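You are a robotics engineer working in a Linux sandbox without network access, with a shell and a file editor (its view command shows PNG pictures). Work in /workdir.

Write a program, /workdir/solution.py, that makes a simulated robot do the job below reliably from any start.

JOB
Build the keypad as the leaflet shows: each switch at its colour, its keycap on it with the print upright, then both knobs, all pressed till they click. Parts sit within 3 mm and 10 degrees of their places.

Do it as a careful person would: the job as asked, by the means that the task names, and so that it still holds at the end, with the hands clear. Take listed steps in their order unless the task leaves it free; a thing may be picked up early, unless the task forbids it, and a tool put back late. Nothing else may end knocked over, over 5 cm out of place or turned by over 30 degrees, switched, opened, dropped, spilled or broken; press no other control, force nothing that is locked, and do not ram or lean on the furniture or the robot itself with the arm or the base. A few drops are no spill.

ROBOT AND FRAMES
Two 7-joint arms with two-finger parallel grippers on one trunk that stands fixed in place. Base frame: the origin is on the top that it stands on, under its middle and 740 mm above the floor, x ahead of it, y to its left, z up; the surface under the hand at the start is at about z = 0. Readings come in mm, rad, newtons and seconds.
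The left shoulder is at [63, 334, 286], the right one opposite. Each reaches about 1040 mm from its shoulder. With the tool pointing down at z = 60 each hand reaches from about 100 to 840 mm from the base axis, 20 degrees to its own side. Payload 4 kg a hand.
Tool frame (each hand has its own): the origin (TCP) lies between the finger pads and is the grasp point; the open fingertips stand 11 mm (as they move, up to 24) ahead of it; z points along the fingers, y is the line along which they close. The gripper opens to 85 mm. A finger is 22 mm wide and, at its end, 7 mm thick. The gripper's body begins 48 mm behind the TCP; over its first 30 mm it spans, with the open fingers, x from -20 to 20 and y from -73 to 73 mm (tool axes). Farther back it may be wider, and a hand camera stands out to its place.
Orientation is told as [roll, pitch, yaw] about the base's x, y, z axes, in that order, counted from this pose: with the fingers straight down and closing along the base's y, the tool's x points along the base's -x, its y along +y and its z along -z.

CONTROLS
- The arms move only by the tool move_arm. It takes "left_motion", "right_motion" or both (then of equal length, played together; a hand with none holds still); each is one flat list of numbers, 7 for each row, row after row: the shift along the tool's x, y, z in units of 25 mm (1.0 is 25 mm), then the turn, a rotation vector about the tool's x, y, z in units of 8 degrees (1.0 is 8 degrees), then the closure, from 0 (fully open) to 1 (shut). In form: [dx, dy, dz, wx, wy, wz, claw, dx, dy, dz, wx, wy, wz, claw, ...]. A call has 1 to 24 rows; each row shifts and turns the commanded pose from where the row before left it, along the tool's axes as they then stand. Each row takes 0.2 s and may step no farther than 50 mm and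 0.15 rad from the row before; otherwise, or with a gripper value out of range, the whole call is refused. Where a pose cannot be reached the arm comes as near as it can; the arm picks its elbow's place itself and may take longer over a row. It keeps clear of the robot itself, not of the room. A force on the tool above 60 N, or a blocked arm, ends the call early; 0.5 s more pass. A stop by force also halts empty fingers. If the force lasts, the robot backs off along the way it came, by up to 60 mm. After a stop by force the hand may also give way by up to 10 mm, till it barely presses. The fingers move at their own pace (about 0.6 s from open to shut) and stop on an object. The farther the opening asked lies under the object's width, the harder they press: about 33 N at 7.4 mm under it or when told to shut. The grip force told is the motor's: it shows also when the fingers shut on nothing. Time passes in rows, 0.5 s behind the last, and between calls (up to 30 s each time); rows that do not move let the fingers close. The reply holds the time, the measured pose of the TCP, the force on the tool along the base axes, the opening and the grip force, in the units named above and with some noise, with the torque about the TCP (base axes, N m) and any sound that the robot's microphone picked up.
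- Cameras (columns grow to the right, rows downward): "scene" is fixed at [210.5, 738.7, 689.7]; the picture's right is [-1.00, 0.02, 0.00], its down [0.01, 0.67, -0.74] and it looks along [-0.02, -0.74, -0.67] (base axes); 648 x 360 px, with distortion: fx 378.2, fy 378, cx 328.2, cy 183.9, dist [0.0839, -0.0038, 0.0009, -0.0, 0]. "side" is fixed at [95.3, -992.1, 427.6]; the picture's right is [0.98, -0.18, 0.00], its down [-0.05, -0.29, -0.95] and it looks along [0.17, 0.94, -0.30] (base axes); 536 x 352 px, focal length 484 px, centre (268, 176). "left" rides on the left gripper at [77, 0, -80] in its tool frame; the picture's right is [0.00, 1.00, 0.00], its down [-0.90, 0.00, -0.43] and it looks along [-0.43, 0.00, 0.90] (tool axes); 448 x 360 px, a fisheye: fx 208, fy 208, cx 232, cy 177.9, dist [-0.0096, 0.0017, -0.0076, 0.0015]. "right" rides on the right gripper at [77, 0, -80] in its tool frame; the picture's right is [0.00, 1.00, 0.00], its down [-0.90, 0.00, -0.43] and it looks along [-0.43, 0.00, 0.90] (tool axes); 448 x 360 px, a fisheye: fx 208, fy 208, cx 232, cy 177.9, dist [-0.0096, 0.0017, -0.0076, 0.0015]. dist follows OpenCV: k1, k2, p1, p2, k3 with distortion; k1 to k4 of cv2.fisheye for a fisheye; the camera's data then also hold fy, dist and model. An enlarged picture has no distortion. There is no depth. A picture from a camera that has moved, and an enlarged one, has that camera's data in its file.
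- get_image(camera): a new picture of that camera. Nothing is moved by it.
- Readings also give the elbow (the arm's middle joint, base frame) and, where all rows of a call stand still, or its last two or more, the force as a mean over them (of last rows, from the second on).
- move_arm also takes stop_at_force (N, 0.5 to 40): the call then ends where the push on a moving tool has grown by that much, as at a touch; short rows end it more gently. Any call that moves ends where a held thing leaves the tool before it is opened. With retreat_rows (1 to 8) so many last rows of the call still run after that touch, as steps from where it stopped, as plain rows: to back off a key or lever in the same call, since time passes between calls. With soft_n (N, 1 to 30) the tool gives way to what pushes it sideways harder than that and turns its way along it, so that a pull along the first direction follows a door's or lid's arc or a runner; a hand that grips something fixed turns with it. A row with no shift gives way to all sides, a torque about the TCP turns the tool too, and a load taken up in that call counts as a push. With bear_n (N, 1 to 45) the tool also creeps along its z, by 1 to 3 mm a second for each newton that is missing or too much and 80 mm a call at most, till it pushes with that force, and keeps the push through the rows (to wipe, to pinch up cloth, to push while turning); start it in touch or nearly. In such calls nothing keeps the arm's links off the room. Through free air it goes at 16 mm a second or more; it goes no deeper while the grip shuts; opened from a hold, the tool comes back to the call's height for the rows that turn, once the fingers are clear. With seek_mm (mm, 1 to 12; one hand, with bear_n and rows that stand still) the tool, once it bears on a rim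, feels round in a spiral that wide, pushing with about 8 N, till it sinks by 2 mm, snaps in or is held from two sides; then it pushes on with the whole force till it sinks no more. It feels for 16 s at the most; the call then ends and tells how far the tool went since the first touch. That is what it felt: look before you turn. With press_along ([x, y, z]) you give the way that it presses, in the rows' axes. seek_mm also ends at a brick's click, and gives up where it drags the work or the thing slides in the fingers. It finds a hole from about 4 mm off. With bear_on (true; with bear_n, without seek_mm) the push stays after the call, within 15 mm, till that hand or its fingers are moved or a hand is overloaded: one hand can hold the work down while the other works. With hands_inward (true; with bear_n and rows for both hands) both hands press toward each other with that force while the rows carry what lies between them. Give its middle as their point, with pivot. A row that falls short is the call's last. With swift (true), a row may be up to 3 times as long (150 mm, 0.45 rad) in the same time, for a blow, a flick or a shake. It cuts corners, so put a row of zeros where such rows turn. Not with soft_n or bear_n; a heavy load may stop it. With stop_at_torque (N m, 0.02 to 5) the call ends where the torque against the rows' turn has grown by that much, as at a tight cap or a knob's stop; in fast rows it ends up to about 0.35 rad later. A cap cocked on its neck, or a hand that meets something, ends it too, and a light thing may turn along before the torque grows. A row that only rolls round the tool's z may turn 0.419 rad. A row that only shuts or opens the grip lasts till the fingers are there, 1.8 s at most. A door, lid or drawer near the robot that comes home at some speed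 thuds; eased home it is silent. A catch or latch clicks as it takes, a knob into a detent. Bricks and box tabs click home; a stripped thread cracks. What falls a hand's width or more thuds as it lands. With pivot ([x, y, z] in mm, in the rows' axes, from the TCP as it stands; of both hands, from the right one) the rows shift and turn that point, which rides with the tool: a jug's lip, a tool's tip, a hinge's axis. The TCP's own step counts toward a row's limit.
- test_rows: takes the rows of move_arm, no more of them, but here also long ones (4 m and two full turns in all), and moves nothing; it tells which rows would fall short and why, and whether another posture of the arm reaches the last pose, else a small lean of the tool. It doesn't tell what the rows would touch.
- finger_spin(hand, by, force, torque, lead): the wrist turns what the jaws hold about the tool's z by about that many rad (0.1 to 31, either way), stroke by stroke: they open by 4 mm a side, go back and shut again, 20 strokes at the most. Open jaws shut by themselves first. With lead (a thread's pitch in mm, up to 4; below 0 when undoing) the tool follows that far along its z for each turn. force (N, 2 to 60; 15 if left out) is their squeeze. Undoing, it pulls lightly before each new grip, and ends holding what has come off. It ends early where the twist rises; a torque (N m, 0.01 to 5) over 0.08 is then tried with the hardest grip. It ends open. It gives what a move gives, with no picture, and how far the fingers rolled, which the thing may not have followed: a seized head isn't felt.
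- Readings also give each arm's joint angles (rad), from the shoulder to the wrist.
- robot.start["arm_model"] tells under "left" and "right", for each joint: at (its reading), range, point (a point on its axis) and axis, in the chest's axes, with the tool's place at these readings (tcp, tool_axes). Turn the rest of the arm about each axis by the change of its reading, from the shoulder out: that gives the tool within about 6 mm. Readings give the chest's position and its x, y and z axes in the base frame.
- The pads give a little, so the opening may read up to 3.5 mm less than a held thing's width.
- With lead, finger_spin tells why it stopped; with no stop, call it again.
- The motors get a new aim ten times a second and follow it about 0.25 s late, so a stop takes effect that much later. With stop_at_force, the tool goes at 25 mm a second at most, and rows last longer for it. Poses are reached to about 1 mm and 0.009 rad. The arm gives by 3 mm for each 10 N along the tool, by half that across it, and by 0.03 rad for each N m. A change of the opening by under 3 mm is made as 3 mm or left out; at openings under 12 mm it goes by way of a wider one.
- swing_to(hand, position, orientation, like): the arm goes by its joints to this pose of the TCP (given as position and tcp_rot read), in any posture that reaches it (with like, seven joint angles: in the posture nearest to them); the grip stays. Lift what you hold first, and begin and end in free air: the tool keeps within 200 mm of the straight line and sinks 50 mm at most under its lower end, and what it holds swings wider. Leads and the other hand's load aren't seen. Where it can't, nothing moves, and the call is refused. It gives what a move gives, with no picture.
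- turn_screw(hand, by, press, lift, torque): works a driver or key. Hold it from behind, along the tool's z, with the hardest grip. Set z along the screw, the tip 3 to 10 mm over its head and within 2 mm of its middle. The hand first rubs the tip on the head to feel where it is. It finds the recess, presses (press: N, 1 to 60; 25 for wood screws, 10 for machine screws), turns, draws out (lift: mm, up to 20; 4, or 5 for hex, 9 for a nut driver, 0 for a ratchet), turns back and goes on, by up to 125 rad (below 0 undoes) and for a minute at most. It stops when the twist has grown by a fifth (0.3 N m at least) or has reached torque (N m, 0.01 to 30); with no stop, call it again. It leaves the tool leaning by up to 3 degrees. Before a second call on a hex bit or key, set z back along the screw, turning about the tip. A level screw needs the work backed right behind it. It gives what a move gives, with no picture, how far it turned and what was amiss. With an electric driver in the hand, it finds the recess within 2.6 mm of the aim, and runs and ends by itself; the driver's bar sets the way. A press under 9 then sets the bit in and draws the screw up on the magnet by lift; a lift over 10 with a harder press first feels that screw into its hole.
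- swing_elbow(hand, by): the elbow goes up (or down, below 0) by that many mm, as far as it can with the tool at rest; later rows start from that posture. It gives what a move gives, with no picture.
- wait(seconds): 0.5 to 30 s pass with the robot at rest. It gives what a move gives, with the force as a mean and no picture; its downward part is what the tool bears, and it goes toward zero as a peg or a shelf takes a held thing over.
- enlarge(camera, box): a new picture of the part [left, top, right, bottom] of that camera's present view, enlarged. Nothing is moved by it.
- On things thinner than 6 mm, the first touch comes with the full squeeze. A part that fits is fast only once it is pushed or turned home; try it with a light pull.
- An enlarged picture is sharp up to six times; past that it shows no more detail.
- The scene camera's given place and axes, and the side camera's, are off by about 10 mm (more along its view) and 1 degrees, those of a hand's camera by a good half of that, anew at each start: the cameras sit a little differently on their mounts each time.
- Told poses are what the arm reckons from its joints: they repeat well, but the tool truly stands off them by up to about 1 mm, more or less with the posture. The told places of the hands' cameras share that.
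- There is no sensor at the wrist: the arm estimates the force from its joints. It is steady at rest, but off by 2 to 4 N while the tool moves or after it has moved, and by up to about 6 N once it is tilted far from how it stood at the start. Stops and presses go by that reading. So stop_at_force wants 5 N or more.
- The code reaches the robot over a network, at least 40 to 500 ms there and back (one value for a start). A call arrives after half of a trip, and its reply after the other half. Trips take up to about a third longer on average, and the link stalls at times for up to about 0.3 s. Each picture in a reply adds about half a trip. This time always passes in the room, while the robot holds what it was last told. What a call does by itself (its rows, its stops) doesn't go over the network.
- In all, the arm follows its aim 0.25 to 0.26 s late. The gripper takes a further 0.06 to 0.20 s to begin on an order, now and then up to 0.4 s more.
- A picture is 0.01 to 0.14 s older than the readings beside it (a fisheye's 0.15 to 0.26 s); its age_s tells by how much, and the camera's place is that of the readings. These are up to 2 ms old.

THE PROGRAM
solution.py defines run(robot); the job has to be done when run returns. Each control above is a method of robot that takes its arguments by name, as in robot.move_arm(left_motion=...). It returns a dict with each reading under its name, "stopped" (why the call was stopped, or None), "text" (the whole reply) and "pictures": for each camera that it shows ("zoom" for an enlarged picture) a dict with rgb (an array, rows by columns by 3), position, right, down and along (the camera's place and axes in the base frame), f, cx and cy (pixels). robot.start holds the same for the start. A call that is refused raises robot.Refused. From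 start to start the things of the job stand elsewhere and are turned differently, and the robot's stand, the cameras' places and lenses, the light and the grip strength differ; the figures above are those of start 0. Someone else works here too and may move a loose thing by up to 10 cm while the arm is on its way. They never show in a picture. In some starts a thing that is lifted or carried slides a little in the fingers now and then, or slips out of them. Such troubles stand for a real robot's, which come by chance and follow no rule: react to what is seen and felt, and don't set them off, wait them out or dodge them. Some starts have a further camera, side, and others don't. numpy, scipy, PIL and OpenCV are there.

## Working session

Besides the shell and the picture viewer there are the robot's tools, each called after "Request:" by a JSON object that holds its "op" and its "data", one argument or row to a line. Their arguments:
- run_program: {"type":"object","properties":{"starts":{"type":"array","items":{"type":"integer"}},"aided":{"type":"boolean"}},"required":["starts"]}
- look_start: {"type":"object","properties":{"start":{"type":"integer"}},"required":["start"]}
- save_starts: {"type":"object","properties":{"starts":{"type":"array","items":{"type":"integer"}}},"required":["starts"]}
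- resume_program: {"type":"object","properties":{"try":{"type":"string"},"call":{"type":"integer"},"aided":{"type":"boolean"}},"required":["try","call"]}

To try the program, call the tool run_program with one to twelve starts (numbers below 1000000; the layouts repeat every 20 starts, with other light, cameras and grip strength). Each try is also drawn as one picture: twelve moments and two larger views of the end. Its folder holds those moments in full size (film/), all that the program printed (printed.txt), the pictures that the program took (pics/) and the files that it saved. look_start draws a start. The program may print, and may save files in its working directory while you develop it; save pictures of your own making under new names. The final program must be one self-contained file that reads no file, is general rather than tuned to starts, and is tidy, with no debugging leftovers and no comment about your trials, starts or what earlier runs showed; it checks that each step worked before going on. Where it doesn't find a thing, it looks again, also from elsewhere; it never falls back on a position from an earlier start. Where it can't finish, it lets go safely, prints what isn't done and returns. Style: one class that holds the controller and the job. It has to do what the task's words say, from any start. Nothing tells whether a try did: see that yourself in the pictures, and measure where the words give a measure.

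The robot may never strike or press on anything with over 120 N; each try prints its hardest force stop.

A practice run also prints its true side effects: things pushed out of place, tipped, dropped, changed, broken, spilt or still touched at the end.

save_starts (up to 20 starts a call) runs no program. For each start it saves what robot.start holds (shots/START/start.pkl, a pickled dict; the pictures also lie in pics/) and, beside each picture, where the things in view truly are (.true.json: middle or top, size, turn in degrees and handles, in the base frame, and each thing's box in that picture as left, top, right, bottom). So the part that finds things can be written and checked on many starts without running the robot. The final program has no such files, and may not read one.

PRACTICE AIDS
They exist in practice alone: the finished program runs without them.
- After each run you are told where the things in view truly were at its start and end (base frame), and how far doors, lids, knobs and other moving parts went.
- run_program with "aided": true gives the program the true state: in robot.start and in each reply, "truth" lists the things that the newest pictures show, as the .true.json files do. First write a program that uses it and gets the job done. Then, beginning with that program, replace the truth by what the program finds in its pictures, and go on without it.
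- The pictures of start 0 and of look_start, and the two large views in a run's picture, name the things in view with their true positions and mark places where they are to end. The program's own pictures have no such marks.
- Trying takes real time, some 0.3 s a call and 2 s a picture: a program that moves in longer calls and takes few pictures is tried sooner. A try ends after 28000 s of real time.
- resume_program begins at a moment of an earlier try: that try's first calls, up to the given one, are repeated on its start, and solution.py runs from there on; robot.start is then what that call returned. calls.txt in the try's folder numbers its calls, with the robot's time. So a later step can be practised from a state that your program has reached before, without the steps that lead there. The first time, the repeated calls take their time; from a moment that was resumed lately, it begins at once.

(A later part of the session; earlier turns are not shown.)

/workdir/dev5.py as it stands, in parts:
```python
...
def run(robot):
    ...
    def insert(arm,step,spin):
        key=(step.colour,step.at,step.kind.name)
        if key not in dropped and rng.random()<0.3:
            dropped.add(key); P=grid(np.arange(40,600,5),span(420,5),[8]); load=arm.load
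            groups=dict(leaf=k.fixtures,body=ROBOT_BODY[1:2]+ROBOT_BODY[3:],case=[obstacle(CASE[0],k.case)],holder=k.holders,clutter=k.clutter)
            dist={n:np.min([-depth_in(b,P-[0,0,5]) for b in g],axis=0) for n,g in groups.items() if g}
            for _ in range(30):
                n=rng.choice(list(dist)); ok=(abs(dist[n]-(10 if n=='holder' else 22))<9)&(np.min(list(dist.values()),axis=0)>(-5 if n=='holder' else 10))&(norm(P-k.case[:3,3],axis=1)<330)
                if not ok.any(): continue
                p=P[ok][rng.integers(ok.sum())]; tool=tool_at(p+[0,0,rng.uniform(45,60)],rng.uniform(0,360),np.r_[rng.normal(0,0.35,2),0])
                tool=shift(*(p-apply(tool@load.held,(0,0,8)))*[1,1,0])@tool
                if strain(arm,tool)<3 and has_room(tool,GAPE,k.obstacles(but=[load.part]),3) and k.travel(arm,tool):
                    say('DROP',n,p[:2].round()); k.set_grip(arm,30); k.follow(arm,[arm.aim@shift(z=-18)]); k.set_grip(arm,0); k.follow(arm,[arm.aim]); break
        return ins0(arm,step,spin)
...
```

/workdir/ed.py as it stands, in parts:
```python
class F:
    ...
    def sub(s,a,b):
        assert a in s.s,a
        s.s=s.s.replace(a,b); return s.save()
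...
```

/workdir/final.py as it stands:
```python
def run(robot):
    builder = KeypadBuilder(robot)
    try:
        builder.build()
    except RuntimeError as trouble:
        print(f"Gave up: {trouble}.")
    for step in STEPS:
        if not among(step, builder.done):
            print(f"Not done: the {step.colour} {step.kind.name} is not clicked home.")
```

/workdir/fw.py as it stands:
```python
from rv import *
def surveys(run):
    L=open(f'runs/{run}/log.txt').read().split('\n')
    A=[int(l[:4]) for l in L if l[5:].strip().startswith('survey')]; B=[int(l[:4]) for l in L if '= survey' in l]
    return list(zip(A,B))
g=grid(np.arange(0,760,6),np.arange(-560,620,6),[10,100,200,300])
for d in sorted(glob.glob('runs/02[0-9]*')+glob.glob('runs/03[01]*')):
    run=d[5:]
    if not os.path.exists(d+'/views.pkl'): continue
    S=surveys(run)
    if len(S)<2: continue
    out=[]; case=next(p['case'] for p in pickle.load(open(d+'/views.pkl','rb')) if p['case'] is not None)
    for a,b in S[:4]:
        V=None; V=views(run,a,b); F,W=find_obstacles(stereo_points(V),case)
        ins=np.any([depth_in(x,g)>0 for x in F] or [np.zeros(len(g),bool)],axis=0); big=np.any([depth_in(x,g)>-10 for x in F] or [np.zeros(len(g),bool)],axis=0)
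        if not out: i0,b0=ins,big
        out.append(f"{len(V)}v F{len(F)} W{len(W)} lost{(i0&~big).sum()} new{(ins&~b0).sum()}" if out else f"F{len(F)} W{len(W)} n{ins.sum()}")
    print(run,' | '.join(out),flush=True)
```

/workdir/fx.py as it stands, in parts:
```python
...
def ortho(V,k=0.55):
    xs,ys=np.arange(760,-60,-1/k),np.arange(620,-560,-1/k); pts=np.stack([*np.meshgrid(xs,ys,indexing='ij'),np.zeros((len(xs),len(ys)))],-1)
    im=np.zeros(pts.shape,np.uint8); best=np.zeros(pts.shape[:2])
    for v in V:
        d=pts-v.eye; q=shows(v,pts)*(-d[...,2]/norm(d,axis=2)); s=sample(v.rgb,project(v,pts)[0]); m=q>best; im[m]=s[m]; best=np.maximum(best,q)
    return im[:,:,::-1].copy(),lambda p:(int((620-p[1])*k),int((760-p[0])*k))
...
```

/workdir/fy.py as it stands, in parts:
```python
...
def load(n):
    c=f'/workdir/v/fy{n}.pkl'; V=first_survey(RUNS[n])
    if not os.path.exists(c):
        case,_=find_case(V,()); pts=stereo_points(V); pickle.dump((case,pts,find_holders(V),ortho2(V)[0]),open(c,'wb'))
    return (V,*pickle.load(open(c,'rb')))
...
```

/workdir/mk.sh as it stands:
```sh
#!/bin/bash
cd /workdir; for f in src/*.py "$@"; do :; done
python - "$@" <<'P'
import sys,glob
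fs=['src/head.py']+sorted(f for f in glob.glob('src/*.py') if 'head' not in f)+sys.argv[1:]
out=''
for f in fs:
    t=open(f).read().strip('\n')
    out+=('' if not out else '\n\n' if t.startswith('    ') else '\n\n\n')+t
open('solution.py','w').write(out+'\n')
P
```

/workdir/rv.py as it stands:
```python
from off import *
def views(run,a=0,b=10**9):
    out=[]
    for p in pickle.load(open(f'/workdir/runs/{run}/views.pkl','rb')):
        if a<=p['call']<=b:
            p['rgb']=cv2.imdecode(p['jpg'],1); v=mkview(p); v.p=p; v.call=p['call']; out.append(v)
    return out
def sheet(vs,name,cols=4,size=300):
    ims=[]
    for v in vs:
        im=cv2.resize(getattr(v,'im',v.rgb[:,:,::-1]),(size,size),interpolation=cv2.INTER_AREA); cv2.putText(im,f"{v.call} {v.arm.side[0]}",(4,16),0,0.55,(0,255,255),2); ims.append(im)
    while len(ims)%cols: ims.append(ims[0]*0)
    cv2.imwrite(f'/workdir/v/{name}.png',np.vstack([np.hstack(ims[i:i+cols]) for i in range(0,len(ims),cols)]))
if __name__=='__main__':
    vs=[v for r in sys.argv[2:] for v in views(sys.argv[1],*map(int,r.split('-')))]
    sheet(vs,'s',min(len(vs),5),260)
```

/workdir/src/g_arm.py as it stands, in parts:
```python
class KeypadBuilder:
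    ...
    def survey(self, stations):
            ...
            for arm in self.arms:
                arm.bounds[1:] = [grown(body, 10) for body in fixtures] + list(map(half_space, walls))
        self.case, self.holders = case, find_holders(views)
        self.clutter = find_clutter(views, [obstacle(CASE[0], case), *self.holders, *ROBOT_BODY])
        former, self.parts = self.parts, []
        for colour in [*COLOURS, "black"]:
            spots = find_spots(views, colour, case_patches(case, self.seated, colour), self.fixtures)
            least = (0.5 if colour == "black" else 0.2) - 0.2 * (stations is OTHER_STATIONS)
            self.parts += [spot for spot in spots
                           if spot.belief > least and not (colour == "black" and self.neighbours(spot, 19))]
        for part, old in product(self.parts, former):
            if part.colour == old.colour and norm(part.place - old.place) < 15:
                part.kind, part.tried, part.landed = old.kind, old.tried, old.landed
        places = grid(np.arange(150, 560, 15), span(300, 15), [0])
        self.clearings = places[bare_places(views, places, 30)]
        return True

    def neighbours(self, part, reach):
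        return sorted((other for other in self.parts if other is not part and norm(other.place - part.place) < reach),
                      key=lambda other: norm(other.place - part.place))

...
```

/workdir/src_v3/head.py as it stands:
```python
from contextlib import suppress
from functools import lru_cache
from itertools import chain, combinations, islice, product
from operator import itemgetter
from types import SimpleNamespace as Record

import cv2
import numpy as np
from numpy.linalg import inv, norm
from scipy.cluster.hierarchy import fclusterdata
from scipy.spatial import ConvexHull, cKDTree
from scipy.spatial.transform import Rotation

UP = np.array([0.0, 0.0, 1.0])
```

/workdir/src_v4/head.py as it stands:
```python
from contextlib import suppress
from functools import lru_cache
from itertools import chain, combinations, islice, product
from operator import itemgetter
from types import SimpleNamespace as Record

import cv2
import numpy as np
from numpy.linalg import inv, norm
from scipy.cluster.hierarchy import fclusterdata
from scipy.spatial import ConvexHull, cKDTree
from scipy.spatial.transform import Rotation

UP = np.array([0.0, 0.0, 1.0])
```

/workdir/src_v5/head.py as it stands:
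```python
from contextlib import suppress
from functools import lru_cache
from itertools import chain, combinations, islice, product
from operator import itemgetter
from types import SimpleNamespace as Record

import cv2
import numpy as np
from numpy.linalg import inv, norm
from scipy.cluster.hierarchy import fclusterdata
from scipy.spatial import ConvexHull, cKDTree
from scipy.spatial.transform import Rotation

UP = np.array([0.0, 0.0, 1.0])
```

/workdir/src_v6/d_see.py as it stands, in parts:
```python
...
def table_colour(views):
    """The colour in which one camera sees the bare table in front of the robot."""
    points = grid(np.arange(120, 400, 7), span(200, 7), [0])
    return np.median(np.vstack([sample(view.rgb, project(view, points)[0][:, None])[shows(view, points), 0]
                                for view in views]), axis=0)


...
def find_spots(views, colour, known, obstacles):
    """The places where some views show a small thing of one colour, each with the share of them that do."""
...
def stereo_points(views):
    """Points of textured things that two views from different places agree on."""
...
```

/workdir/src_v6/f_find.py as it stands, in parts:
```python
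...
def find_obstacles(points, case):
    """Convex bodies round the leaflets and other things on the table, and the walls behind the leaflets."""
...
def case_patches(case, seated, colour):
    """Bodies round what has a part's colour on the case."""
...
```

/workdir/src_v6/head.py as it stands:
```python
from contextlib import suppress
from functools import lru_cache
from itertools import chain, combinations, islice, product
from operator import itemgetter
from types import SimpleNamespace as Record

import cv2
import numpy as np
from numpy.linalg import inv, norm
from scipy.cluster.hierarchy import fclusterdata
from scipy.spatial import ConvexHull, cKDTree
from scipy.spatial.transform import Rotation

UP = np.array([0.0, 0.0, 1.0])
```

```bash
cd /workdir && awk '$1>=779 && $1<=1060' runs/034_start65/log.txt | grep -v "^ *[0-9]* *>" | grep -v "SW\|fit_case\|feel" | cut -c1-150 | head -24; cat > fv.py <<'E'
from fw_ import *
run=sys.argv[1]; colour=sys.argv[2]
case=next(p['case'] for p in pickle.load(open(f'runs/{run}/views.pkl','rb')) if p['case'] is not None)
for a,b in [surveys(run)[int(i)] for i in sys.argv[3:]]:
    V=views(run,a,b); arms={}
    for v in V: v.arm=arms.setdefault(v.arm.side,v.arm)
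    for x in arms.values():
        if x.white is None: x.white=table_colour([v for v in V if v.arm is x])
    F,W=find_obstacles(stereo_points(V),case)
    print(a,b,[(s.place.round(),round(s.belief,2)) for s in find_spots(V,colour,case_patches(case,V[-1].p['seated'],colour),F)])
E
sed -n '1,5p' fw.py > fw_.py; python fv.py 034_start65 pink 0 2 3 4
```

```text
 779   = is_in right purple-switch -> True
 779   = secure right purple-switch -> True
 779  = fit -> True
 779  fit pink-switch
 786   . identify (keycap [670.4  36.8   6.6   0.   -0.   47.6] 0.92)
 786   . print_upright 0.35
 786   = inspect pink@[670.  37.  10.] keycap T0 -> True
 786   survey ((210 -15) (80 -15) (80 30) (190 30))
 888   = survey -> True
 888   survey ((440 -10) (290 -25) (140 -30) (40 5))
 985   = survey -> True
 996   . identify (keycap [670.2  37.1   6.1   0.   -0.   47.6] 0.92)
 996   . print_upright 0.36
 996   = inspect pink@[670.  37.   9.] keycap T0 -> True
1003   . identify (switch [182.6  65.7  15.4 165.5   9.6 -64.8] 0.80)
1003   = inspect pink@[177.  65.   9.] switch T137 -> True
1005   = choose pink@[177.  65.   9.] switch T137 pink-switch -> PLAN right pink lean0 yaw6 open26 cost0.0 held[  6.   -0.   14.8  -0.  -42.7   0. ] s
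1005   take PLAN right pink lean0 yaw6 open26 cost0.0 held[  6.   -0.   14.8  -0.  -42.7   0. ] spinNone goal[ 415. -111.   26.] gl30 T107
1019   = take -> True
1019   put_down right pink-switch ([ 414.7 -110.8   26.2   76.4  132.3  -20.5])
1034   . identify (switch [ 416.4 -112.5   10.    54.    93.3  -41.5] 0.81)
1034   = inspect pink@[ 421. -120.    8.] switch T104 -> True
1036   = choose pink@[ 421. -120.    8.] switch T104 pink-switch -> PLAN right pink lean30 yaw120 open26 cost0.0 held[   8.5    0.    23.7    0.  -105
1036   take PLAN right pink lean30 yaw120 open26 cost0.0 held[   8.5    0.    23.7    0.  -105.8   -0. ] spinNone goal[354. -50.  26.] gl34 T40
30 110 [(array([207.,  61.,  12.]), np.float64(1.0)), (array([671.,  36.,  12.]), np.float64(1.0))]
574 675 [(array([671.,  37.,  12.]), np.float64(1.0)), (array([178.,  54.,  12.]), np.float64(0.11))]
786 888 [(array([671.,  37.,  12.]), np.float64(1.0)), (array([178.,  56.,  12.]), np.float64(0.11))]
888 985 [(array([671.,  36.,  12.]), np.float64(1.0)), (array([171.,  64.,  12.]), np.float64(0.2)), (array([180.,  54.,  12.]), np.float64(0.2))]
```

```bash
cd /workdir && python - <<'E'
s=open('dev5.py').read()
s=s.replace("for _ in range(30):\n                n=rng.choice(list(dist));","n=rng.choice(['leaf','leaf','body','body','clutter'])\n            for _ in range(400 if n in dist else 0):\n                pass;")
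s=s.replace("rng.normal(0,0.35,2)","rng.normal(0,0.45,2)").replace("axis=1)<330","axis=1)<380").replace("rng.random()<0.3","rng.random()<0.33").replace("rng.uniform(45,60)","rng.uniform(36,50)")
open('dev5.py','w').write(s)
E
./mk.sh dev5.py && python -c "import solution" && grep -n -A8 "n=rng.choice" dev5.py | cut -c1-170 | head -5
```

```text
76:            n=rng.choice(['leaf','leaf','body','body','clutter'])
77-            for _ in range(400 if n in dist else 0):
78-                pass; ok=(abs(dist[n]-(10 if n=='holder' else 22))<9)&(np.min(list(dist.values()),axis=0)>(-5 if n=='holder' else 10))&(norm(P-k.case[:3,3],axis=1)<380
79-                if not ok.any(): continue
80-                p=P[ok][rng.integers(ok.sum())]; tool=tool_at(p+[0,0,rng.uniform(36,50)],rng.uniform(0,360),np.r_[rng.normal(0,0.45,2),0])
```

Request:
{"op": "run_program", "data": {
  "starts": [67,68,69,70]
}}

```text
start 67: the program ran to its end; ended at 2998 s after 2949 calls; force stops 0; side effects: none; picture: runs/035_start67/film.png
truly, at the start (base frame, mm): keypad case middle [301.0, 189.0, 18.0], turned 12.0 degrees; red key switch middle [425.0, 334.0, 9.0], turned -65.0 degrees; red keycap middle [337.0, -2.0, 11.0], turned -87.0 degrees; orange key switch middle [142.0, 354.0, 9.0], turned -5.0 degrees; orange keycap middle [293.0, 42.0, 11.0], turned -4.0 degrees; yellow key switch middle [436.0, 404.0, 9.0], turned -55.0 degrees; yellow keycap middle [350.0, 94.0, 11.0], turned -49.0 degrees; green key switch middle [174.0, 525.0, 9.0], turned -40.0 degrees; green keycap middle [162.0, -106.0, 5.0], turned 86.0 degrees; teal key switch middle [285.0, 288.0, 9.0], turned 73.0 degrees; teal keycap middle [293.0, 86.0, 11.0], turned -95.0 degrees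; blue key switch middle [337.0, 398.0, 18.0], turned -90.0 degrees; blue keycap middle [292.0, -118.0, 5.0], turned -151.0 degrees; purple key switch middle [216.0, 349.0, 9.0], turned 124.0 degrees; purple keycap middle [302.0, -11.0, 11.0], turned 93.0 degrees; pink key switch middle [432.0, 474.0, 9.0], turned 32.0 degrees
truly, at the end (base frame, mm): keypad case middle [300.0, 186.0, 18.0], turned 14.0 degrees; red key switch middle [241.0, 197.0, 23.0], turned 14.0 degrees; red keycap middle [241.0, 197.0, 33.0], turned 13.0 degrees; orange key switch middle [263.0, 202.0, 23.0], turned -76.0 degrees; orange keycap middle [263.0, 202.0, 33.0], turned 14.0 degrees; yellow key switch middle [284.0, 208.0, 23.0], turned -166.0 degrees; yellow keycap middle [284.0, 208.0, 33.0], turned 14.0 degrees; green key switch middle [305.0, 213.0, 23.0], turned -166.0 degrees; green keycap middle [305.0, 213.0, 33.0], turned 14.0 degrees; teal key switch middle [252.0, 151.0, 23.0], turned 104.0 degrees; teal keycap middle [252.0, 151.0, 33.0], turned 14.0 degrees; blue key switch middle [274.0, 156.0, 23.0], turned -77.0 degrees; blue keycap middle [274.0, 156.0, 33.0], turned 14.0 degrees; purple key switch middle [295.0, 161.0, 23.0], turned 104.0 degrees; purple keycap middle [295.0, 161.0, 33.0], turned 14.0 degrees; pink key switch middle [317.0, 166.0, 23.0], turned 104.0 degrees
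undone [] calls 2949 real 2240
cpu 427

start 68: the program ran to its end; ended at 2965 s after 2954 calls; force stops 0; side effects: none; picture: runs/035_start68/film.png
truly, at the start (base frame, mm): keypad case middle [216.0, 207.0, 18.0], turned 18.0 degrees; red key switch middle [337.0, 442.0, 18.0], turned -90.0 degrees; red keycap middle [275.0, -2.0, 11.0], turned -93.0 degrees; orange key switch middle [166.0, 329.0, 9.0], turned 157.0 degrees; orange keycap middle [236.0, 46.0, 11.0], turned -10.0 degrees; yellow key switch middle [391.0, 274.0, 9.0], turned 94.0 degrees; yellow keycap middle [301.0, 82.0, 11.0], turned 145.0 degrees; green key switch middle [122.0, 453.0, 9.0], turned -66.0 degrees; green keycap middle [186.0, -124.0, 5.0], turned -33.0 degrees; teal key switch middle [313.0, 348.0, 13.0], turned -171.0 degrees; teal keycap middle [241.0, 90.0, 11.0], turned -101.0 degrees; blue key switch middle [337.0, 384.0, 18.0], turned 79.0 degrees; blue keycap middle [268.0, -134.0, 5.0], turned 172.0 degrees; purple key switch middle [198.0, 384.0, 9.0], turned 66.0 degrees; purple keycap middle [231.0, 2.0, 11.0], turned -8.0 degrees; pink key switch middle [355.0, 481.0, 13.0], turned -91.0 degrees
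truly, at the end (base frame, mm): keypad case middle [215.0, 201.0, 18.0], turned 19.0 degrees; red key switch middle [156.0, 207.0, 23.0], turned 109.0 degrees; red keycap middle [156.0, 207.0, 33.0], turned 19.0 degrees; orange key switch middle [177.0, 214.0, 23.0], turned 109.0 degrees; orange keycap middle [177.0, 214.0, 33.0], turned 19.0 degrees; yellow key switch middle [197.0, 221.0, 23.0], turned -161.0 degrees; yellow keycap middle [197.0, 221.0, 33.0], turned 19.0 degrees; green key switch middle [218.0, 228.0, 23.0], turned -71.0 degrees; green keycap middle [218.0, 228.0, 33.0], turned 19.0 degrees; teal key switch middle [172.0, 162.0, 23.0], turned -161.0 degrees; teal keycap middle [172.0, 162.0, 33.0], turned 19.0 degrees; blue key switch middle [192.0, 169.0, 23.0], turned 19.0 degrees; blue keycap middle [192.0, 169.0, 33.0], turned 19.0 degrees; purple key switch middle [213.0, 176.0, 23.0], turned -71.0 degrees; purple keycap middle [213.0, 176.0, 33.0], turned 19.0 degrees; pink key switch middle [234.0, 183.0, 23.0], turned 109.0 degrees
undone [] calls 2954 real 2240
cpu 430

start 69: the program ran to its end; ended at 1778 s after 1661 calls; force stops 0; side effects: none; picture: runs/035_start69/film.png
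truly, at the start (base frame, mm): keypad case middle [164.0, 165.0, 18.0], turned 88.0 degrees; red key switch middle [442.0, 305.0, 9.0], turned -9.0 degrees; red keycap middle [344.0, -16.0, 11.0], turned -94.0 degrees; orange key switch middle [293.0, 298.0, 18.0], turned -90.0 degrees; orange keycap middle [306.0, 33.0, 11.0], turned -11.0 degrees; yellow key switch middle [260.0, 152.0, 9.0], turned 37.0 degrees; yellow keycap middle [355.0, 71.0, 11.0], turned -91.0 degrees; green key switch middle [398.0, 303.0, 9.0], turned 138.0 degrees; green keycap middle [279.0, -78.0, 9.0], turned -8.0 degrees; teal key switch middle [314.0, 182.0, 9.0], turned 165.0 degrees; teal keycap middle [162.0, 21.0, 5.0], turned -38.0 degrees; blue key switch middle [337.0, 298.0, 18.0], turned -90.0 degrees; blue keycap middle [279.0, -231.0, 5.0], turned -28.0 degrees; purple key switch middle [128.0, 273.0, 9.0], turned 7.0 degrees; purple keycap middle [207.0, -66.0, 5.0], turned -125.0 degrees; pink key switch middle [423.0, 431.0, 9.0], turned 95.0 degrees
truly, at the end (base frame, mm): keypad case middle [164.0, 160.0, 18.0], turned 88.0 degrees; red key switch middle [137.0, 106.0, 23.0], turned 88.0 degrees; red keycap middle [137.0, 106.0, 33.0], turned 88.0 degrees; orange key switch middle [138.0, 128.0, 23.0], turned -92.0 degrees; orange keycap middle [138.0, 128.0, 33.0], turned 88.0 degrees; yellow key switch middle [138.0, 150.0, 23.0], turned -2.0 degrees; yellow keycap middle [138.0, 150.0, 33.0], turned 88.0 degrees; green key switch middle [139.0, 172.0, 23.0], turned 178.0 degrees; green keycap middle [139.0, 172.0, 33.0], turned 88.0 degrees; teal key switch middle [185.0, 105.0, 23.0], turned 178.0 degrees; teal keycap middle [185.0, 105.0, 33.0], turned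 88.0 degrees; blue key switch middle [186.0, 127.0, 23.0], turned -92.0 degrees; blue keycap middle [186.0, 127.0, 33.0], turned 88.0 degrees; purple key switch middle [186.0, 149.0, 23.0], turned -2.0 degrees; purple keycap middle [186.0, 149.0, 33.0], turned 88.0 degrees; pink key switch middle [187.0, 171.0, 23.0], turned 178.0 degrees
undone ['black-knob'] calls 1661 real 1438
cpu 329

start 70: the program ran to its end; ended at 3540 s after 3271 calls; force stops 1, the hardest at 60 N; side effects: none; picture: runs/035_start70/film.png
truly, at the start (base frame, mm): keypad case middle [130.0, 92.0, 18.0], turned -172.0 degrees; red key switch middle [394.0, 251.0, 9.0], turned -80.0 degrees; red keycap middle [287.0, -102.0, 11.0], turned -87.0 degrees; orange key switch middle [186.0, 283.0, 8.0], turned 79.0 degrees; orange keycap middle [97.0, -25.0, 5.0], turned -96.0 degrees; yellow key switch middle [281.0, 138.0, 9.0], turned -124.0 degrees; yellow keycap middle [286.0, 98.0, 5.0], turned -95.0 degrees; green key switch middle [189.0, 431.0, 9.0], turned 55.0 degrees; green keycap middle [175.0, -107.0, 5.0], turned 2.0 degrees; teal key switch middle [244.0, 204.0, 9.0], turned 108.0 degrees; teal keycap middle [289.0, 42.0, 5.0], turned -38.0 degrees; blue key switch middle [367.0, 337.0, 9.0], turned 105.0 degrees; blue keycap middle [282.0, -162.0, 11.0], turned 156.0 degrees; purple key switch middle [243.0, 342.0, 18.0], turned -90.0 degrees; purple keycap middle [243.0, -102.0, 11.0], turned -2.0 degrees; pink key switch middle [392.0, 428.0, 9.0], turned 170.0 degrees
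truly, at the end (base frame, mm): keypad case middle [129.0, 89.0, 18.0], turned -173.0 degrees; red key switch middle [186.0, 71.0, 23.0], turned -83.0 degrees; red keycap middle [186.0, 71.0, 33.0], turned -173.0 degrees; orange key switch middle [164.0, 68.0, 23.0], turned -83.0 degrees; orange keycap middle [164.0, 68.0, 33.0], turned -173.0 degrees; yellow key switch middle [142.0, 66.0, 23.0], turned 97.0 degrees; yellow keycap middle [142.0, 66.0, 33.0], turned -173.0 degrees; green key switch middle [121.0, 63.0, 23.0], turned -83.0 degrees; green keycap middle [121.0, 63.0, 33.0], turned -173.0 degrees; teal key switch middle [33.0, 281.0, 8.0], turned -105.0 degrees; teal keycap middle [289.0, 42.0, 5.0], turned -38.0 degrees; blue key switch middle [158.0, 116.0, 23.0], turned -173.0 degrees; blue keycap middle [158.0, 116.0, 33.0], turned -173.0 degrees; purple key switch middle [137.0, 113.0, 23.0], turned -83.0 degrees; purple keycap middle [137.0, 113.0, 33.0], turned -173.0 degrees; pink key switch middle [115.0, 110.0, 23.0], turned 7.0 degrees
undone ['teal-switch', 'teal-keycap', 'black-knob'] calls 3271 real 2550
cpu 475
```

```bash
cd /workdir && python sm.py runs/035_start* | grep -v "plain:\|^cpu" | grep "DROP\|==\|!" | sed 's/ISIN! ISIN! SEC! I! S!/~/g; s/SEC! I! S!/~/g' | cut -c1-200
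```

```text
== runs/035_start67 short 300 undone [] calls 2949 real 2240
   264 yellow-switch  i i L DROP body [ 95. 260.] ~ I! I! I! I! I! I! I! I! S! i i R60 P i R60 P i R36 d1.1 *25
   755 green-switch  i i L15 P i R DROP body [ 85. 260.] ~ i R45 P i R37 d1.3 *25
   1107 pink-switch  i i L DROP body [140. 330.] ~ i R30 P i R36 d1.1 *25
   1406 yellow-keycap  i R DROP body [120. 290.] ~ i R45 T! i C! C! FAIL!
   2231 black-knob  i R DROP body [100. 265.] ~ i L d1.8 *25
   2411 black-knob  S! S! i C! C! FAIL!
== runs/035_start68 short 24 undone [] calls 2954 real 2240
   198 orange-switch  i R15 P i R DROP clutter [ 240. -165.] ~ i i i R30 T! I! S! i L15 P i R36 d3.0 *40
   574 yellow-switch  i i R DROP body [130. 305.] ~ i R15 P i R15 P i R37 d1.4 *25
   814 green-switch  i L30 P i R DROP leaf [455.  60.] ~ i R30 P {stopped in row 4 (right hand): SLIP} I! S! i L60 P i R37 d4.9 {stopped in row 2 (right hand): SLIP} ISIN! ISIN! SEC! S! i R15 T! i R15
   1562 purple-switch  i R15 P i R DROP body [120. 290.] ~ i R30 P i R37 d2.2 *25
   1878 red-keycap  i i R DROP leaf [465. -15.] ~ i R30 P i R15 P i R d0.6 *25
   2193 yellow-keycap  i R DROP body [ 45. 255.] ~ i R45 P i R30 P i R d0.2 *25
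   2719 black-knob  i R DROP clutter [ 215. -170.] ~ i R30 P i R30 P i R d1.3 *25
== runs/035_start69 short 13 undone ['black-knob'] calls 1661 real 1438
   309 green-switch  i R DROP leaf [485.  10.] ~ i i R45 P i R15 P i R35 d1.3 *25
   889 green-keycap  i L25 P i R DROP leaf [475.  15.] ~ i C! R45 P i R15 P i R d0.1 *25
   1354 black-knob  i R DROP body [40. 65.] ~ S! i C! C! FAIL!
   1627 black-knob  i C! C! FAIL!
   1644 black-knob  i C! C! FAIL!
== runs/035_start70 short 111 undone ['teal-switch', 'teal-keycap', 'black-knob'] calls 3271 real 2550
   217 yellow-switch  i i R DROP leaf [455. -50.] ~ i i L15 P i R36 d1.4 *25
   511 teal-switch  i R DROP body [ 55. 255.] ~ i i C! R30 T! i C! C! FAIL!
   746 teal-switch  i C! C! FAIL!
   846 purple-switch  i R DROP leaf [445.  25.] ~ i i R15 P {stopped in row 8 (right hand): SLIP} I! S! i R30 P {stopped in row 2 (right hand): SLIP} I! S! i R15 P i R30 P S! i R36 d1.0 *25
   1421 pink-switch  i L P i R DROP body [ 90. 270.] ~ i R60 {N (the readings are from after the stop)} {w 1 (row 1: the arm would meet the robot} T! i R30 {w 1 (row 1: the arm would meet the robot} P
   1727 teal-switch  i C! C! FAIL!
   1955 blue-keycap  i R DROP body [ 65. 260.] ~ i i R30 P i R15 P {stopped in row 1 (right hand): SLIP} i R d0.6 *25
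   2328 black-knob  i R DROP clutter [ 200. -260.] ~ i R d0.9 *25
   2503 black-knob  I! S! I! S! I! I! I! I! I! FAIL!
   2756 black-knob  S! S! I! I! I! FAIL!
   3029 black-knob  S! S! I! I! I! I! I! FAIL!
```

```bash
cd /workdir && awk '$1>=2411' runs/035_start67/log.txt | grep -v "^ *[0-9]* *[>~]" | grep -v "SW\|fit_case\|feel" | cut -c1-130 | head -14; awk '$1>=2411' runs/035_start67/log.txt | grep "~" | cut -c1-150 | sed -n '1p;10p;20p;30p'; echo; awk '$1>=2328' runs/035_start70/log.txt | grep -v "^ *[0-9]* *[>~]" | grep -v "SW\|fit_case\|feel\|survey\|is_in\|secure\|seen_in\| take" | cut -c1-100 | head -34; python fv.py 035_start70 black 0 -1
```

```text
2411   = is_in left black-knob -> True
2411   = secure left black-knob -> True
2411  = fit -> True
2411  fit black-knob
2411   survey ((210 -15) (80 -15) (80 30) (190 30))
2506   = survey -> True
2506   survey ((440 -10) (290 -25) (140 -30) (40 5))
2624   = survey -> True
2642   . identify (knob [  72.2  275.7   15.6   10.4 -179.6    0.7] 0.83)
2642   = inspect black@[ 72. 276.   7.] knob T180 -> True
2722   = choose black@[ 72. 276.   7.] knob T180 black-knob -> None
2790   = choose black@[ 72. 276.   7.] knob T180 black-knob -> None
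2790  = fit -> False
2790  fit black-knob
2644   ~ right hand would fall short: row 10, 11, 12 (row 10: the arm would meet the robot's body; short by 6.0 mm and 0.0 rad; another posture of the
2656   ~ right hand would fall short: row 6 (row 6: the arm would meet the robot's body; short by 9.0 mm and 0.0 rad; another posture of the arm reach
2685   ~ right hand would fall short: row 9 (row 9: the arm would meet the robot's body; short by 4.0 mm and 0.0 rad; another posture of the arm reach
2698   ~ right hand would fall short: row 9, 10 (row 9: the arm would meet the robot's body; short by 6.0 mm and 0.0 rad; another posture of the arm r

2328  = fit -> True
2328  fit black-knob
2336   . identify (knob [343.4 -11.2  -0.1  -0.    0.    3.9] 0.91)
2336   = inspect black@[343. -11.   8.] knob T0 -> True
2338   = choose black@[343. -11.   8.] knob T0 black-knob -> PLAN right black lean0 yaw64 open30 cos
2353   DROP clutter [ 200. -260.]
2357   insert right black-knob 180
2383   = inspect black@[41. 30. 12.] -> False
2478   . identify (knob [368.5  45.6  -0.9  -0.    0.   11.2] 0.88)
2478   = inspect black@[369.  46.   7.] knob T0 -> True
2480   = choose black@[369.  46.   7.] knob T0 black-knob -> PLAN right black lean0 yaw71 open30 cos
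2491   insert right black-knob 180
2503  = fit -> True
2503  fit black-knob
2513   = inspect black@[ 405. -448.   12.] -> False
2604   = inspect black@[ 407. -450.   12.] -> False
2728   . identify (knob [ 279.3 -422.7   28.5  115.     6.6 -136.7] 0.38)
2734   . identify (knob [ 281.3 -425.    36.8 -140.5    6.8  107.4] 0.37)
2741   . identify (knob [ 275.7 -423.3   34.2 -169.2   15.    44.1] 0.34)
2741   = inspect black@[ 277. -426.   12.] -> False
2747   . identify (knob [ 275.6 -418.2   20.9  -54.8   73.    57. ] 0.24)
2747   = inspect black@[ 294. -435.   12.] -> False
2753   = inspect black@[ 575. -933.   12.] -> False
2753   = inspect black@[ 754. -961.   12.] -> False
2753   = inspect black@[  728. -1045.    12.] -> False
2753  = fit -> False
2756  fit black-knob
2980   = inspect black@[ 346. -407.   12.] -> False
2994   = inspect black@[-611.  310.   12.] -> False
3029   . identify (knob [ 707.4 -877.7  -94.1 -121.6  109.2   37.8] 0.41)
3029   = inspect black@[ 617. -860.   12.] -> False
3029  = fit -> False
3029  fit black-knob
3241   = inspect black@[ 406. -450.   12.] -> False
30 110 [(array([345., -10.,  12.]), np.float64(1.0)), (array([ 405., -449.,   12.]), np.float64(0.8)), (array([369.,  45.,  12.]), np.float64(0.8)), (array([ 333., -378.,   12.]), np.float64(0.25)), (array([ 404., -389.,   12.]), np.float64(0.2)), (array([243., 331.,  12.]), np.float64(0.12)), (array([181.,  48.,  12.]), np.float64(0.1))]
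3118 3235 [(array([ 406., -386.,   12.]), np.float64(0.33)), (array([ 49., 275.,  12.]), np.float64(0.22)), (array([ 406., -450.,   12.]), np.float64(0.25)), (array([ 290., -895.,   12.]), np.float64(0.5)), (array([-209.,   96.,   12.]), np.float64(0.17)), (array([51., 14., 12.]), np.float64(0.1)), (array([  683., -1212.,    12.]), np.float64(0.5))]
```

```bash
cd /workdir && python - <<'E'
from fw_ import *
from fx import ortho
run='035_start70'; S=surveys(run); ims=[]
for a,b in (S[0],S[-2]):
    V=views(run,a,b); im,P=ortho(V,1.1); ims.append(im[330:880,480:1200]); V=None
cv2.imwrite('v/s.png',np.hstack(ims))
E
```

```text
(no output)
```

View /workdir/v/s.png

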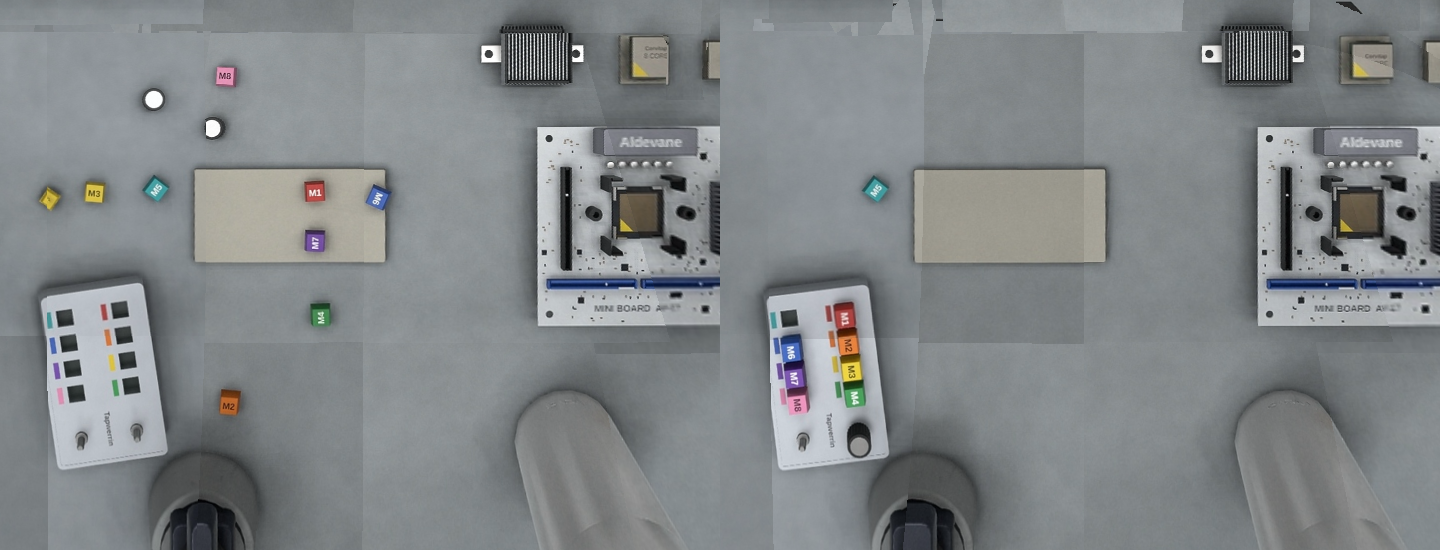

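```bash
cd /workdir && python - <<'E'
from ed import F
F('g_arm.py').sub("""            self.parts += [spot for spot in spots
                           if spot.belief > least and not (colour == "black" and self.neighbours(spot, 19))]
""","""            self.parts += [spot for spot in spots if spot.belief > least and norm(spot.place - case[:3, 3]) < 750
                           and not (colour == "black" and self.neighbours(spot, 19))]
""")
E
./mk.sh final.py && python -c "import solution" && awk 'length>120' solution.py; diff final_v6.py solution.py | grep -c '^[<>]'; cp -r src src_v7; cp solution.py final_v7.py; md5sum solution.py
```

```text
22
ca88adb337c8bb6e6d693c06608a16b1  solution.py
```

Request:
{"op": "run_program", "data": {
  "starts": [71,72,73,74,75,76]
}}

```text
start 71: the program ran to its end; ended at 1336 s after 1142 calls; force stops 0; side effects: none; picture: runs/036_start71/film.png
truly, at the start (base frame, mm): keypad case middle [322.0, 128.0, 18.0], turned -88.0 degrees; red key switch middle [432.0, 258.0, 9.0], turned -169.0 degrees; red keycap middle [347.0, -140.0, 11.0], turned 107.0 degrees; orange key switch middle [255.0, 277.0, 8.0], turned -84.0 degrees; orange keycap middle [236.0, -42.0, 5.0], turned 107.0 degrees; yellow key switch middle [376.0, 235.0, 9.0], turned -153.0 degrees; yellow keycap middle [482.0, 128.0, 5.0], turned -161.0 degrees; green key switch middle [159.0, 351.0, 9.0], turned 41.0 degrees; green keycap middle [255.0, -207.0, 5.0], turned -27.0 degrees; teal key switch middle [217.0, 274.0, 9.0], turned 170.0 degrees; teal keycap middle [216.0, 75.0, 5.0], turned -139.0 degrees; blue key switch middle [337.0, 298.0, 18.0], turned -90.0 degrees; blue keycap middle [410.0, -222.0, 5.0], turned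 -171.0 degrees; purple key switch middle [293.0, 342.0, 18.0], turned -90.0 degrees; purple keycap middle [190.0, -66.0, 5.0], turned -101.0 degrees; pink key switch middle [237.0, 416.0, 9.0], turned -28.0 degrees
truly, at the end (base frame, mm): keypad case middle [318.0, 126.0, 18.0], turned -86.0 degrees; red key switch middle [339.0, 182.0, 23.0], turned 94.0 degrees; red keycap middle [339.0, 182.0, 33.0], turned -87.0 degrees; orange key switch middle [341.0, 160.0, 23.0], turned 4.0 degrees; orange keycap middle [341.0, 160.0, 33.0], turned -86.0 degrees; yellow key switch middle [342.0, 138.0, 23.0], turned -176.0 degrees; yellow keycap middle [342.0, 138.0, 33.0], turned -86.0 degrees; green key switch middle [344.0, 116.0, 23.0], turned -176.0 degrees; green keycap middle [344.0, 116.0, 33.0], turned -86.0 degrees; teal key switch middle [291.0, 179.0, 23.0], turned -176.0 degrees; teal keycap middle [291.0, 179.0, 33.0], turned -86.0 degrees; blue key switch middle [293.0, 157.0, 23.0], turned -86.0 degrees; blue keycap middle [293.0, 157.0, 33.0], turned -86.0 degrees; purple key switch middle [294.0, 135.0, 23.0], turned -86.0 degrees; purple keycap middle [294.0, 135.0, 33.0], turned -86.0 degrees; pink key switch middle [296.0, 113.0, 23.0], turned -86.0 degrees

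start 72: the program ran to its end; ended at 1179 s after 1059 calls; force stops 0; side effects: none; picture: runs/036_start72/film.png
truly, at the start (base frame, mm): keypad case middle [150.0, 112.0, 18.0], turned 174.0 degrees; red key switch middle [287.0, 342.0, 18.0], turned -90.0 degrees; red keycap middle [314.0, -126.0, 11.0], turned -72.0 degrees; orange key switch middle [189.0, 309.0, 9.0], turned -5.0 degrees; orange keycap middle [277.0, 44.0, 5.0], turned 108.0 degrees; yellow key switch middle [311.0, 174.0, 9.0], turned -40.0 degrees; yellow keycap middle [307.0, -32.0, 11.0], turned -147.0 degrees; green key switch middle [187.0, 394.0, 8.0], turned -62.0 degrees; green keycap middle [90.0, -53.0, 5.0], turned -153.0 degrees; teal key switch middle [193.0, 205.0, 9.0], turned -27.0 degrees; teal keycap middle [94.0, -13.0, 5.0], turned 131.0 degrees; blue key switch middle [320.0, 267.0, 8.0], turned 79.0 degrees; blue keycap middle [329.0, -196.0, 9.0], turned 13.0 degrees; purple key switch middle [266.0, 324.0, 12.0], turned 163.0 degrees; purple keycap middle [150.0, -49.0, 5.0], turned -123.0 degrees; pink key switch middle [397.0, 339.0, 9.0], turned -147.0 degrees
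truly, at the end (base frame, mm): keypad case middle [149.0, 107.0, 18.0], turned 173.0 degrees; red key switch middle [200.0, 76.0, 23.0], turned -97.0 degrees; red keycap middle [200.0, 76.0, 33.0], turned 173.0 degrees; orange key switch middle [178.0, 78.0, 23.0], turned -7.0 degrees; orange keycap middle [178.0, 78.0, 33.0], turned 173.0 degrees; yellow key switch middle [156.0, 81.0, 23.0], turned -7.0 degrees; yellow keycap middle [156.0, 81.0, 33.0], turned 173.0 degrees; green key switch middle [134.0, 84.0, 23.0], turned 173.0 degrees; green keycap middle [134.0, 84.0, 33.0], turned 173.0 degrees; teal key switch middle [206.0, 123.0, 23.0], turned -8.0 degrees; teal keycap middle [206.0, 123.0, 33.0], turned 173.0 degrees; blue key switch middle [184.0, 126.0, 23.0], turned -7.0 degrees; blue keycap middle [184.0, 126.0, 33.0], turned 173.0 degrees; purple key switch middle [162.0, 129.0, 23.0], turned -7.0 degrees; purple keycap middle [162.0, 129.0, 33.0], turned 173.0 degrees; pink key switch middle [140.0, 132.0, 23.0], turned -97.0 degrees

start 73: the program ran to its end; ended at 859 s after 838 calls; force stops 0; side effects: none; picture: runs/036_start73/film.png
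truly, at the start (base frame, mm): keypad case middle [172.0, 60.0, 18.0], turned 168.0 degrees; red key switch middle [338.0, 226.0, 18.0], turned -91.0 degrees; red keycap middle [439.0, -165.0, 5.0], turned -51.0 degrees; orange key switch middle [293.0, 169.0, 18.0], turned -124.0 degrees; orange keycap middle [227.0, -123.0, 5.0], turned -86.0 degrees; yellow key switch middle [350.0, 117.0, 13.0], turned -104.0 degrees; yellow keycap middle [403.0, -91.0, 5.0], turned 49.0 degrees; green key switch middle [122.0, 277.0, 9.0], turned -152.0 degrees; green keycap middle [128.0, -118.0, 5.0], turned 99.0 degrees; teal key switch middle [179.0, 152.0, 9.0], turned 171.0 degrees; teal keycap middle [190.0, -67.0, 5.0], turned -154.0 degrees; blue key switch middle [417.0, 138.0, 9.0], turned 107.0 degrees; blue keycap middle [419.0, -214.0, 5.0], turned 75.0 degrees; purple key switch middle [294.0, 226.0, 18.0], turned -91.0 degrees; purple keycap middle [293.0, -152.0, 11.0], turned -2.0 degrees; pink key switch middle [282.0, 363.0, 9.0], turned -175.0 degrees
truly, at the end (base frame, mm): keypad case middle [171.0, 58.0, 18.0], turned 168.0 degrees; red key switch middle [218.0, 23.0, 23.0], turned -102.0 degrees; red keycap middle [218.0, 23.0, 33.0], turned 168.0 degrees; orange key switch middle [197.0, 27.0, 23.0], turned -102.0 degrees; orange keycap middle [197.0, 27.0, 33.0], turned 168.0 degrees; yellow key switch middle [175.0, 32.0, 23.0], turned -102.0 degrees; yellow keycap middle [175.0, 32.0, 33.0], turned 168.0 degrees; green key switch middle [154.0, 36.0, 23.0], turned -102.0 degrees; green keycap middle [154.0, 36.0, 33.0], turned 168.0 degrees; teal key switch middle [228.0, 69.0, 23.0], turned 168.0 degrees; teal keycap middle [228.0, 69.0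, 33.0], turned 168.0 degrees; blue key switch middle [207.0, 74.0, 23.0], turned 78.0 degrees; blue keycap middle [207.0, 74.0, 33.0], turned 168.0 degrees; purple key switch middle [185.0, 79.0, 23.0], turned -102.0 degrees; purple keycap middle [185.0, 79.0, 33.0], turned 168.0 degrees; pink key switch middle [164.0, 83.0, 23.0], turned 167.0 degrees

start 74: the program ran to its end; ended at 1818 s after 1320 calls; force stops 0; side effects: none; picture: runs/036_start74/film.png
truly, at the start (base frame, mm): keypad case middle [298.0, 125.0, 18.0], turned -94.0 degrees; red key switch middle [334.0, 363.0, 18.0], turned -93.0 degrees; red keycap middle [435.0, -95.0, 5.0], turned 161.0 degrees; orange key switch middle [212.0, 249.0, 9.0], turned 131.0 degrees; orange keycap middle [134.0, -40.0, 5.0], turned -19.0 degrees; yellow key switch middle [462.0, 204.0, 9.0], turned 171.0 degrees; yellow keycap middle [324.0, -87.0, 11.0], turned -176.0 degrees; green key switch middle [314.0, 453.0, 8.0], turned -100.0 degrees; green keycap middle [254.0, -192.0, 11.0], turned 16.0 degrees; teal key switch middle [267.0, 264.0, 13.0], turned 81.0 degrees; teal keycap middle [215.0, 103.0, 5.0], turned -111.0 degrees; blue key switch middle [332.0, 319.0, 18.0], turned -93.0 degrees; blue keycap middle [393.0, -130.0, 5.0], turned -8.0 degrees; purple key switch middle [228.0, 290.0, 9.0], turned 19.0 degrees; purple keycap middle [277.0, -142.0, 11.0], turned -7.0 degrees; pink key switch middle [425.0, 283.0, 9.0], turned -152.0 degrees
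truly, at the end (base frame, mm): keypad case middle [295.0, 123.0, 18.0], turned -92.0 degrees; red key switch middle [321.0, 176.0, 23.0], turned -92.0 degrees; red keycap middle [321.0, 176.0, 33.0], turned -92.0 degrees; orange key switch middle [321.0, 154.0, 23.0], turned 178.0 degrees; orange keycap middle [321.0, 154.0, 33.0], turned -92.0 degrees; yellow key switch middle [320.0, 132.0, 23.0], turned 178.0 degrees; yellow keycap middle [320.0, 132.0, 33.0], turned -92.0 degrees; green key switch middle [319.0, 110.0, 23.0], turned 88.0 degrees; green keycap middle [319.0, 110.0, 33.0], turned -92.0 degrees; teal key switch middle [273.0, 178.0, 23.0], turned 88.0 degrees; teal keycap middle [273.0, 178.0, 33.0], turned -92.0 degrees; blue key switch middle [273.0, 156.0, 23.0], turned -92.0 degrees; blue keycap middle [273.0, 156.0, 33.0], turned -92.0 degrees; purple key switch middle [272.0, 134.0, 23.0], turned -2.0 degrees; purple keycap middle [272.0, 134.0, 33.0], turned -92.0 degrees; pink key switch middle [271.0, 112.0, 23.0], turned 178.0 degrees

start 75: the program ran to its end; ended at 1193 s after 1169 calls; force stops 0; side effects: none; picture: runs/036_start75/film.png
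truly, at the start (base frame, mm): keypad case middle [272.0, 123.0, 18.0], turned -93.0 degrees; red key switch middle [451.0, 332.0, 9.0], turned -58.0 degrees; red keycap middle [464.0, -67.0, 5.0], turned -179.0 degrees; orange key switch middle [293.0, 298.0, 18.0], turned -90.0 degrees; orange keycap middle [293.0, -58.0, 11.0], turned -4.0 degrees; yellow key switch middle [415.0, 166.0, 9.0], turned 51.0 degrees; yellow keycap middle [423.0, -5.0, 5.0], turned 180.0 degrees; green key switch middle [192.0, 308.0, 9.0], turned -144.0 degrees; green keycap middle [221.0, -167.0, 5.0], turned 85.0 degrees; teal key switch middle [307.0, 233.0, 12.0], turned 105.0 degrees; teal keycap middle [189.0, 81.0, 5.0], turned -80.0 degrees; blue key switch middle [471.0, 218.0, 9.0], turned 6.0 degrees; blue keycap middle [362.0, -171.0, 8.0], turned -145.0 degrees; purple key switch middle [320.0, 332.0, 13.0], turned -123.0 degrees; purple keycap middle [293.0, -102.0, 11.0], turned -2.0 degrees; pink key switch middle [414.0, 289.0, 9.0], turned 90.0 degrees
truly, at the end (base frame, mm): keypad case middle [268.0, 122.0, 18.0], turned -91.0 degrees; red key switch middle [294.0, 176.0, 23.0], turned -91.0 degrees; red keycap middle [294.0, 176.0, 33.0], turned -91.0 degrees; orange key switch middle [293.0, 154.0, 23.0], turned -1.0 degrees; orange keycap middle [293.0, 154.0, 33.0], turned -91.0 degrees; yellow key switch middle [293.0, 132.0, 23.0], turned -91.0 degrees; yellow keycap middle [293.0, 132.0, 33.0], turned -91.0 degrees; green key switch middle [292.0, 110.0, 23.0], turned -91.0 degrees; green keycap middle [292.0, 110.0, 33.0], turned -91.0 degrees; teal key switch middle [246.0, 177.0, 23.0], turned 89.0 degrees; teal keycap middle [246.0, 177.0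, 33.0], turned -91.0 degrees; blue key switch middle [245.0, 155.0, 23.0], turned -91.0 degrees; blue keycap middle [245.0, 155.0, 33.0], turned -91.0 degrees; purple key switch middle [245.0, 133.0, 23.0], turned -91.0 degrees; purple keycap middle [245.0, 133.0, 33.0], turned -91.0 degrees; pink key switch middle [244.0, 111.0, 23.0], turned 89.0 degrees

start 76: the program ran to its end; ended at 1508 s after 1260 calls; force stops 0; side effects: none; picture: runs/036_start76/film.png
truly, at the start (base frame, mm): keypad case middle [272.0, 175.0, 18.0], turned 41.0 degrees; red key switch middle [372.0, 389.0, 9.0], turned 10.0 degrees; red keycap middle [397.0, -66.0, 5.0], turned -114.0 degrees; orange key switch middle [135.0, 324.0, 9.0], turned 83.0 degrees; orange keycap middle [226.0, -18.0, 5.0], turned -4.0 degrees; yellow key switch middle [389.0, 316.0, 8.0], turned -177.0 degrees; yellow keycap middle [337.0, 36.0, 11.0], turned -84.0 degrees; green key switch middle [119.0, 422.0, 9.0], turned 123.0 degrees; green keycap middle [285.0, -192.0, 5.0], turned 148.0 degrees; teal key switch middle [199.0, 339.0, 9.0], turned 103.0 degrees; teal keycap middle [153.0, 171.0, 5.0], turned 156.0 degrees; blue key switch middle [317.0, 347.0, 13.0], turned 82.0 degrees; blue keycap middle [210.0, -202.0, 5.0], turned 51.0 degrees; purple key switch middle [293.0, 392.0, 18.0], turned -90.0 degrees; purple keycap middle [275.0, -109.0, 11.0], turned -170.0 degrees; pink key switch middle [354.0, 447.0, 13.0], turned -138.0 degrees
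truly, at the end (base frame, mm): keypad case middle [272.0, 173.0, 18.0], turned 42.0 degrees; red key switch middle [215.0, 155.0, 23.0], turned 132.0 degrees; red keycap middle [215.0, 155.0, 33.0], turned 42.0 degrees; orange key switch middle [231.0, 170.0, 23.0], turned 42.0 degrees; orange keycap middle [231.0, 170.0, 33.0], turned 42.0 degrees; yellow key switch middle [248.0, 185.0, 23.0], turned 42.0 degrees; yellow keycap middle [248.0, 185.0, 33.0], turned 42.0 degrees; green key switch middle [264.0, 200.0, 23.0], turned -48.0 degrees; green keycap middle [264.0, 200.0, 33.0], turned 42.0 degrees; teal key switch middle [247.0, 120.0, 23.0], turned 132.0 degrees; teal keycap middle [247.0, 120.0, 33.0], turned 42.0 degrees; blue key switch middle [264.0, 135.0, 23.0], turned 43.0 degrees; blue keycap middle [264.0, 135.0, 33.0], turned 42.0 degrees; purple key switch middle [280.0, 150.0, 23.0], turned -48.0 degrees; purple keycap middle [280.0, 150.0, 33.0], turned 42.0 degrees; pink key switch middle [296.0, 164.0, 23.0], turned -138.0 degrees
```

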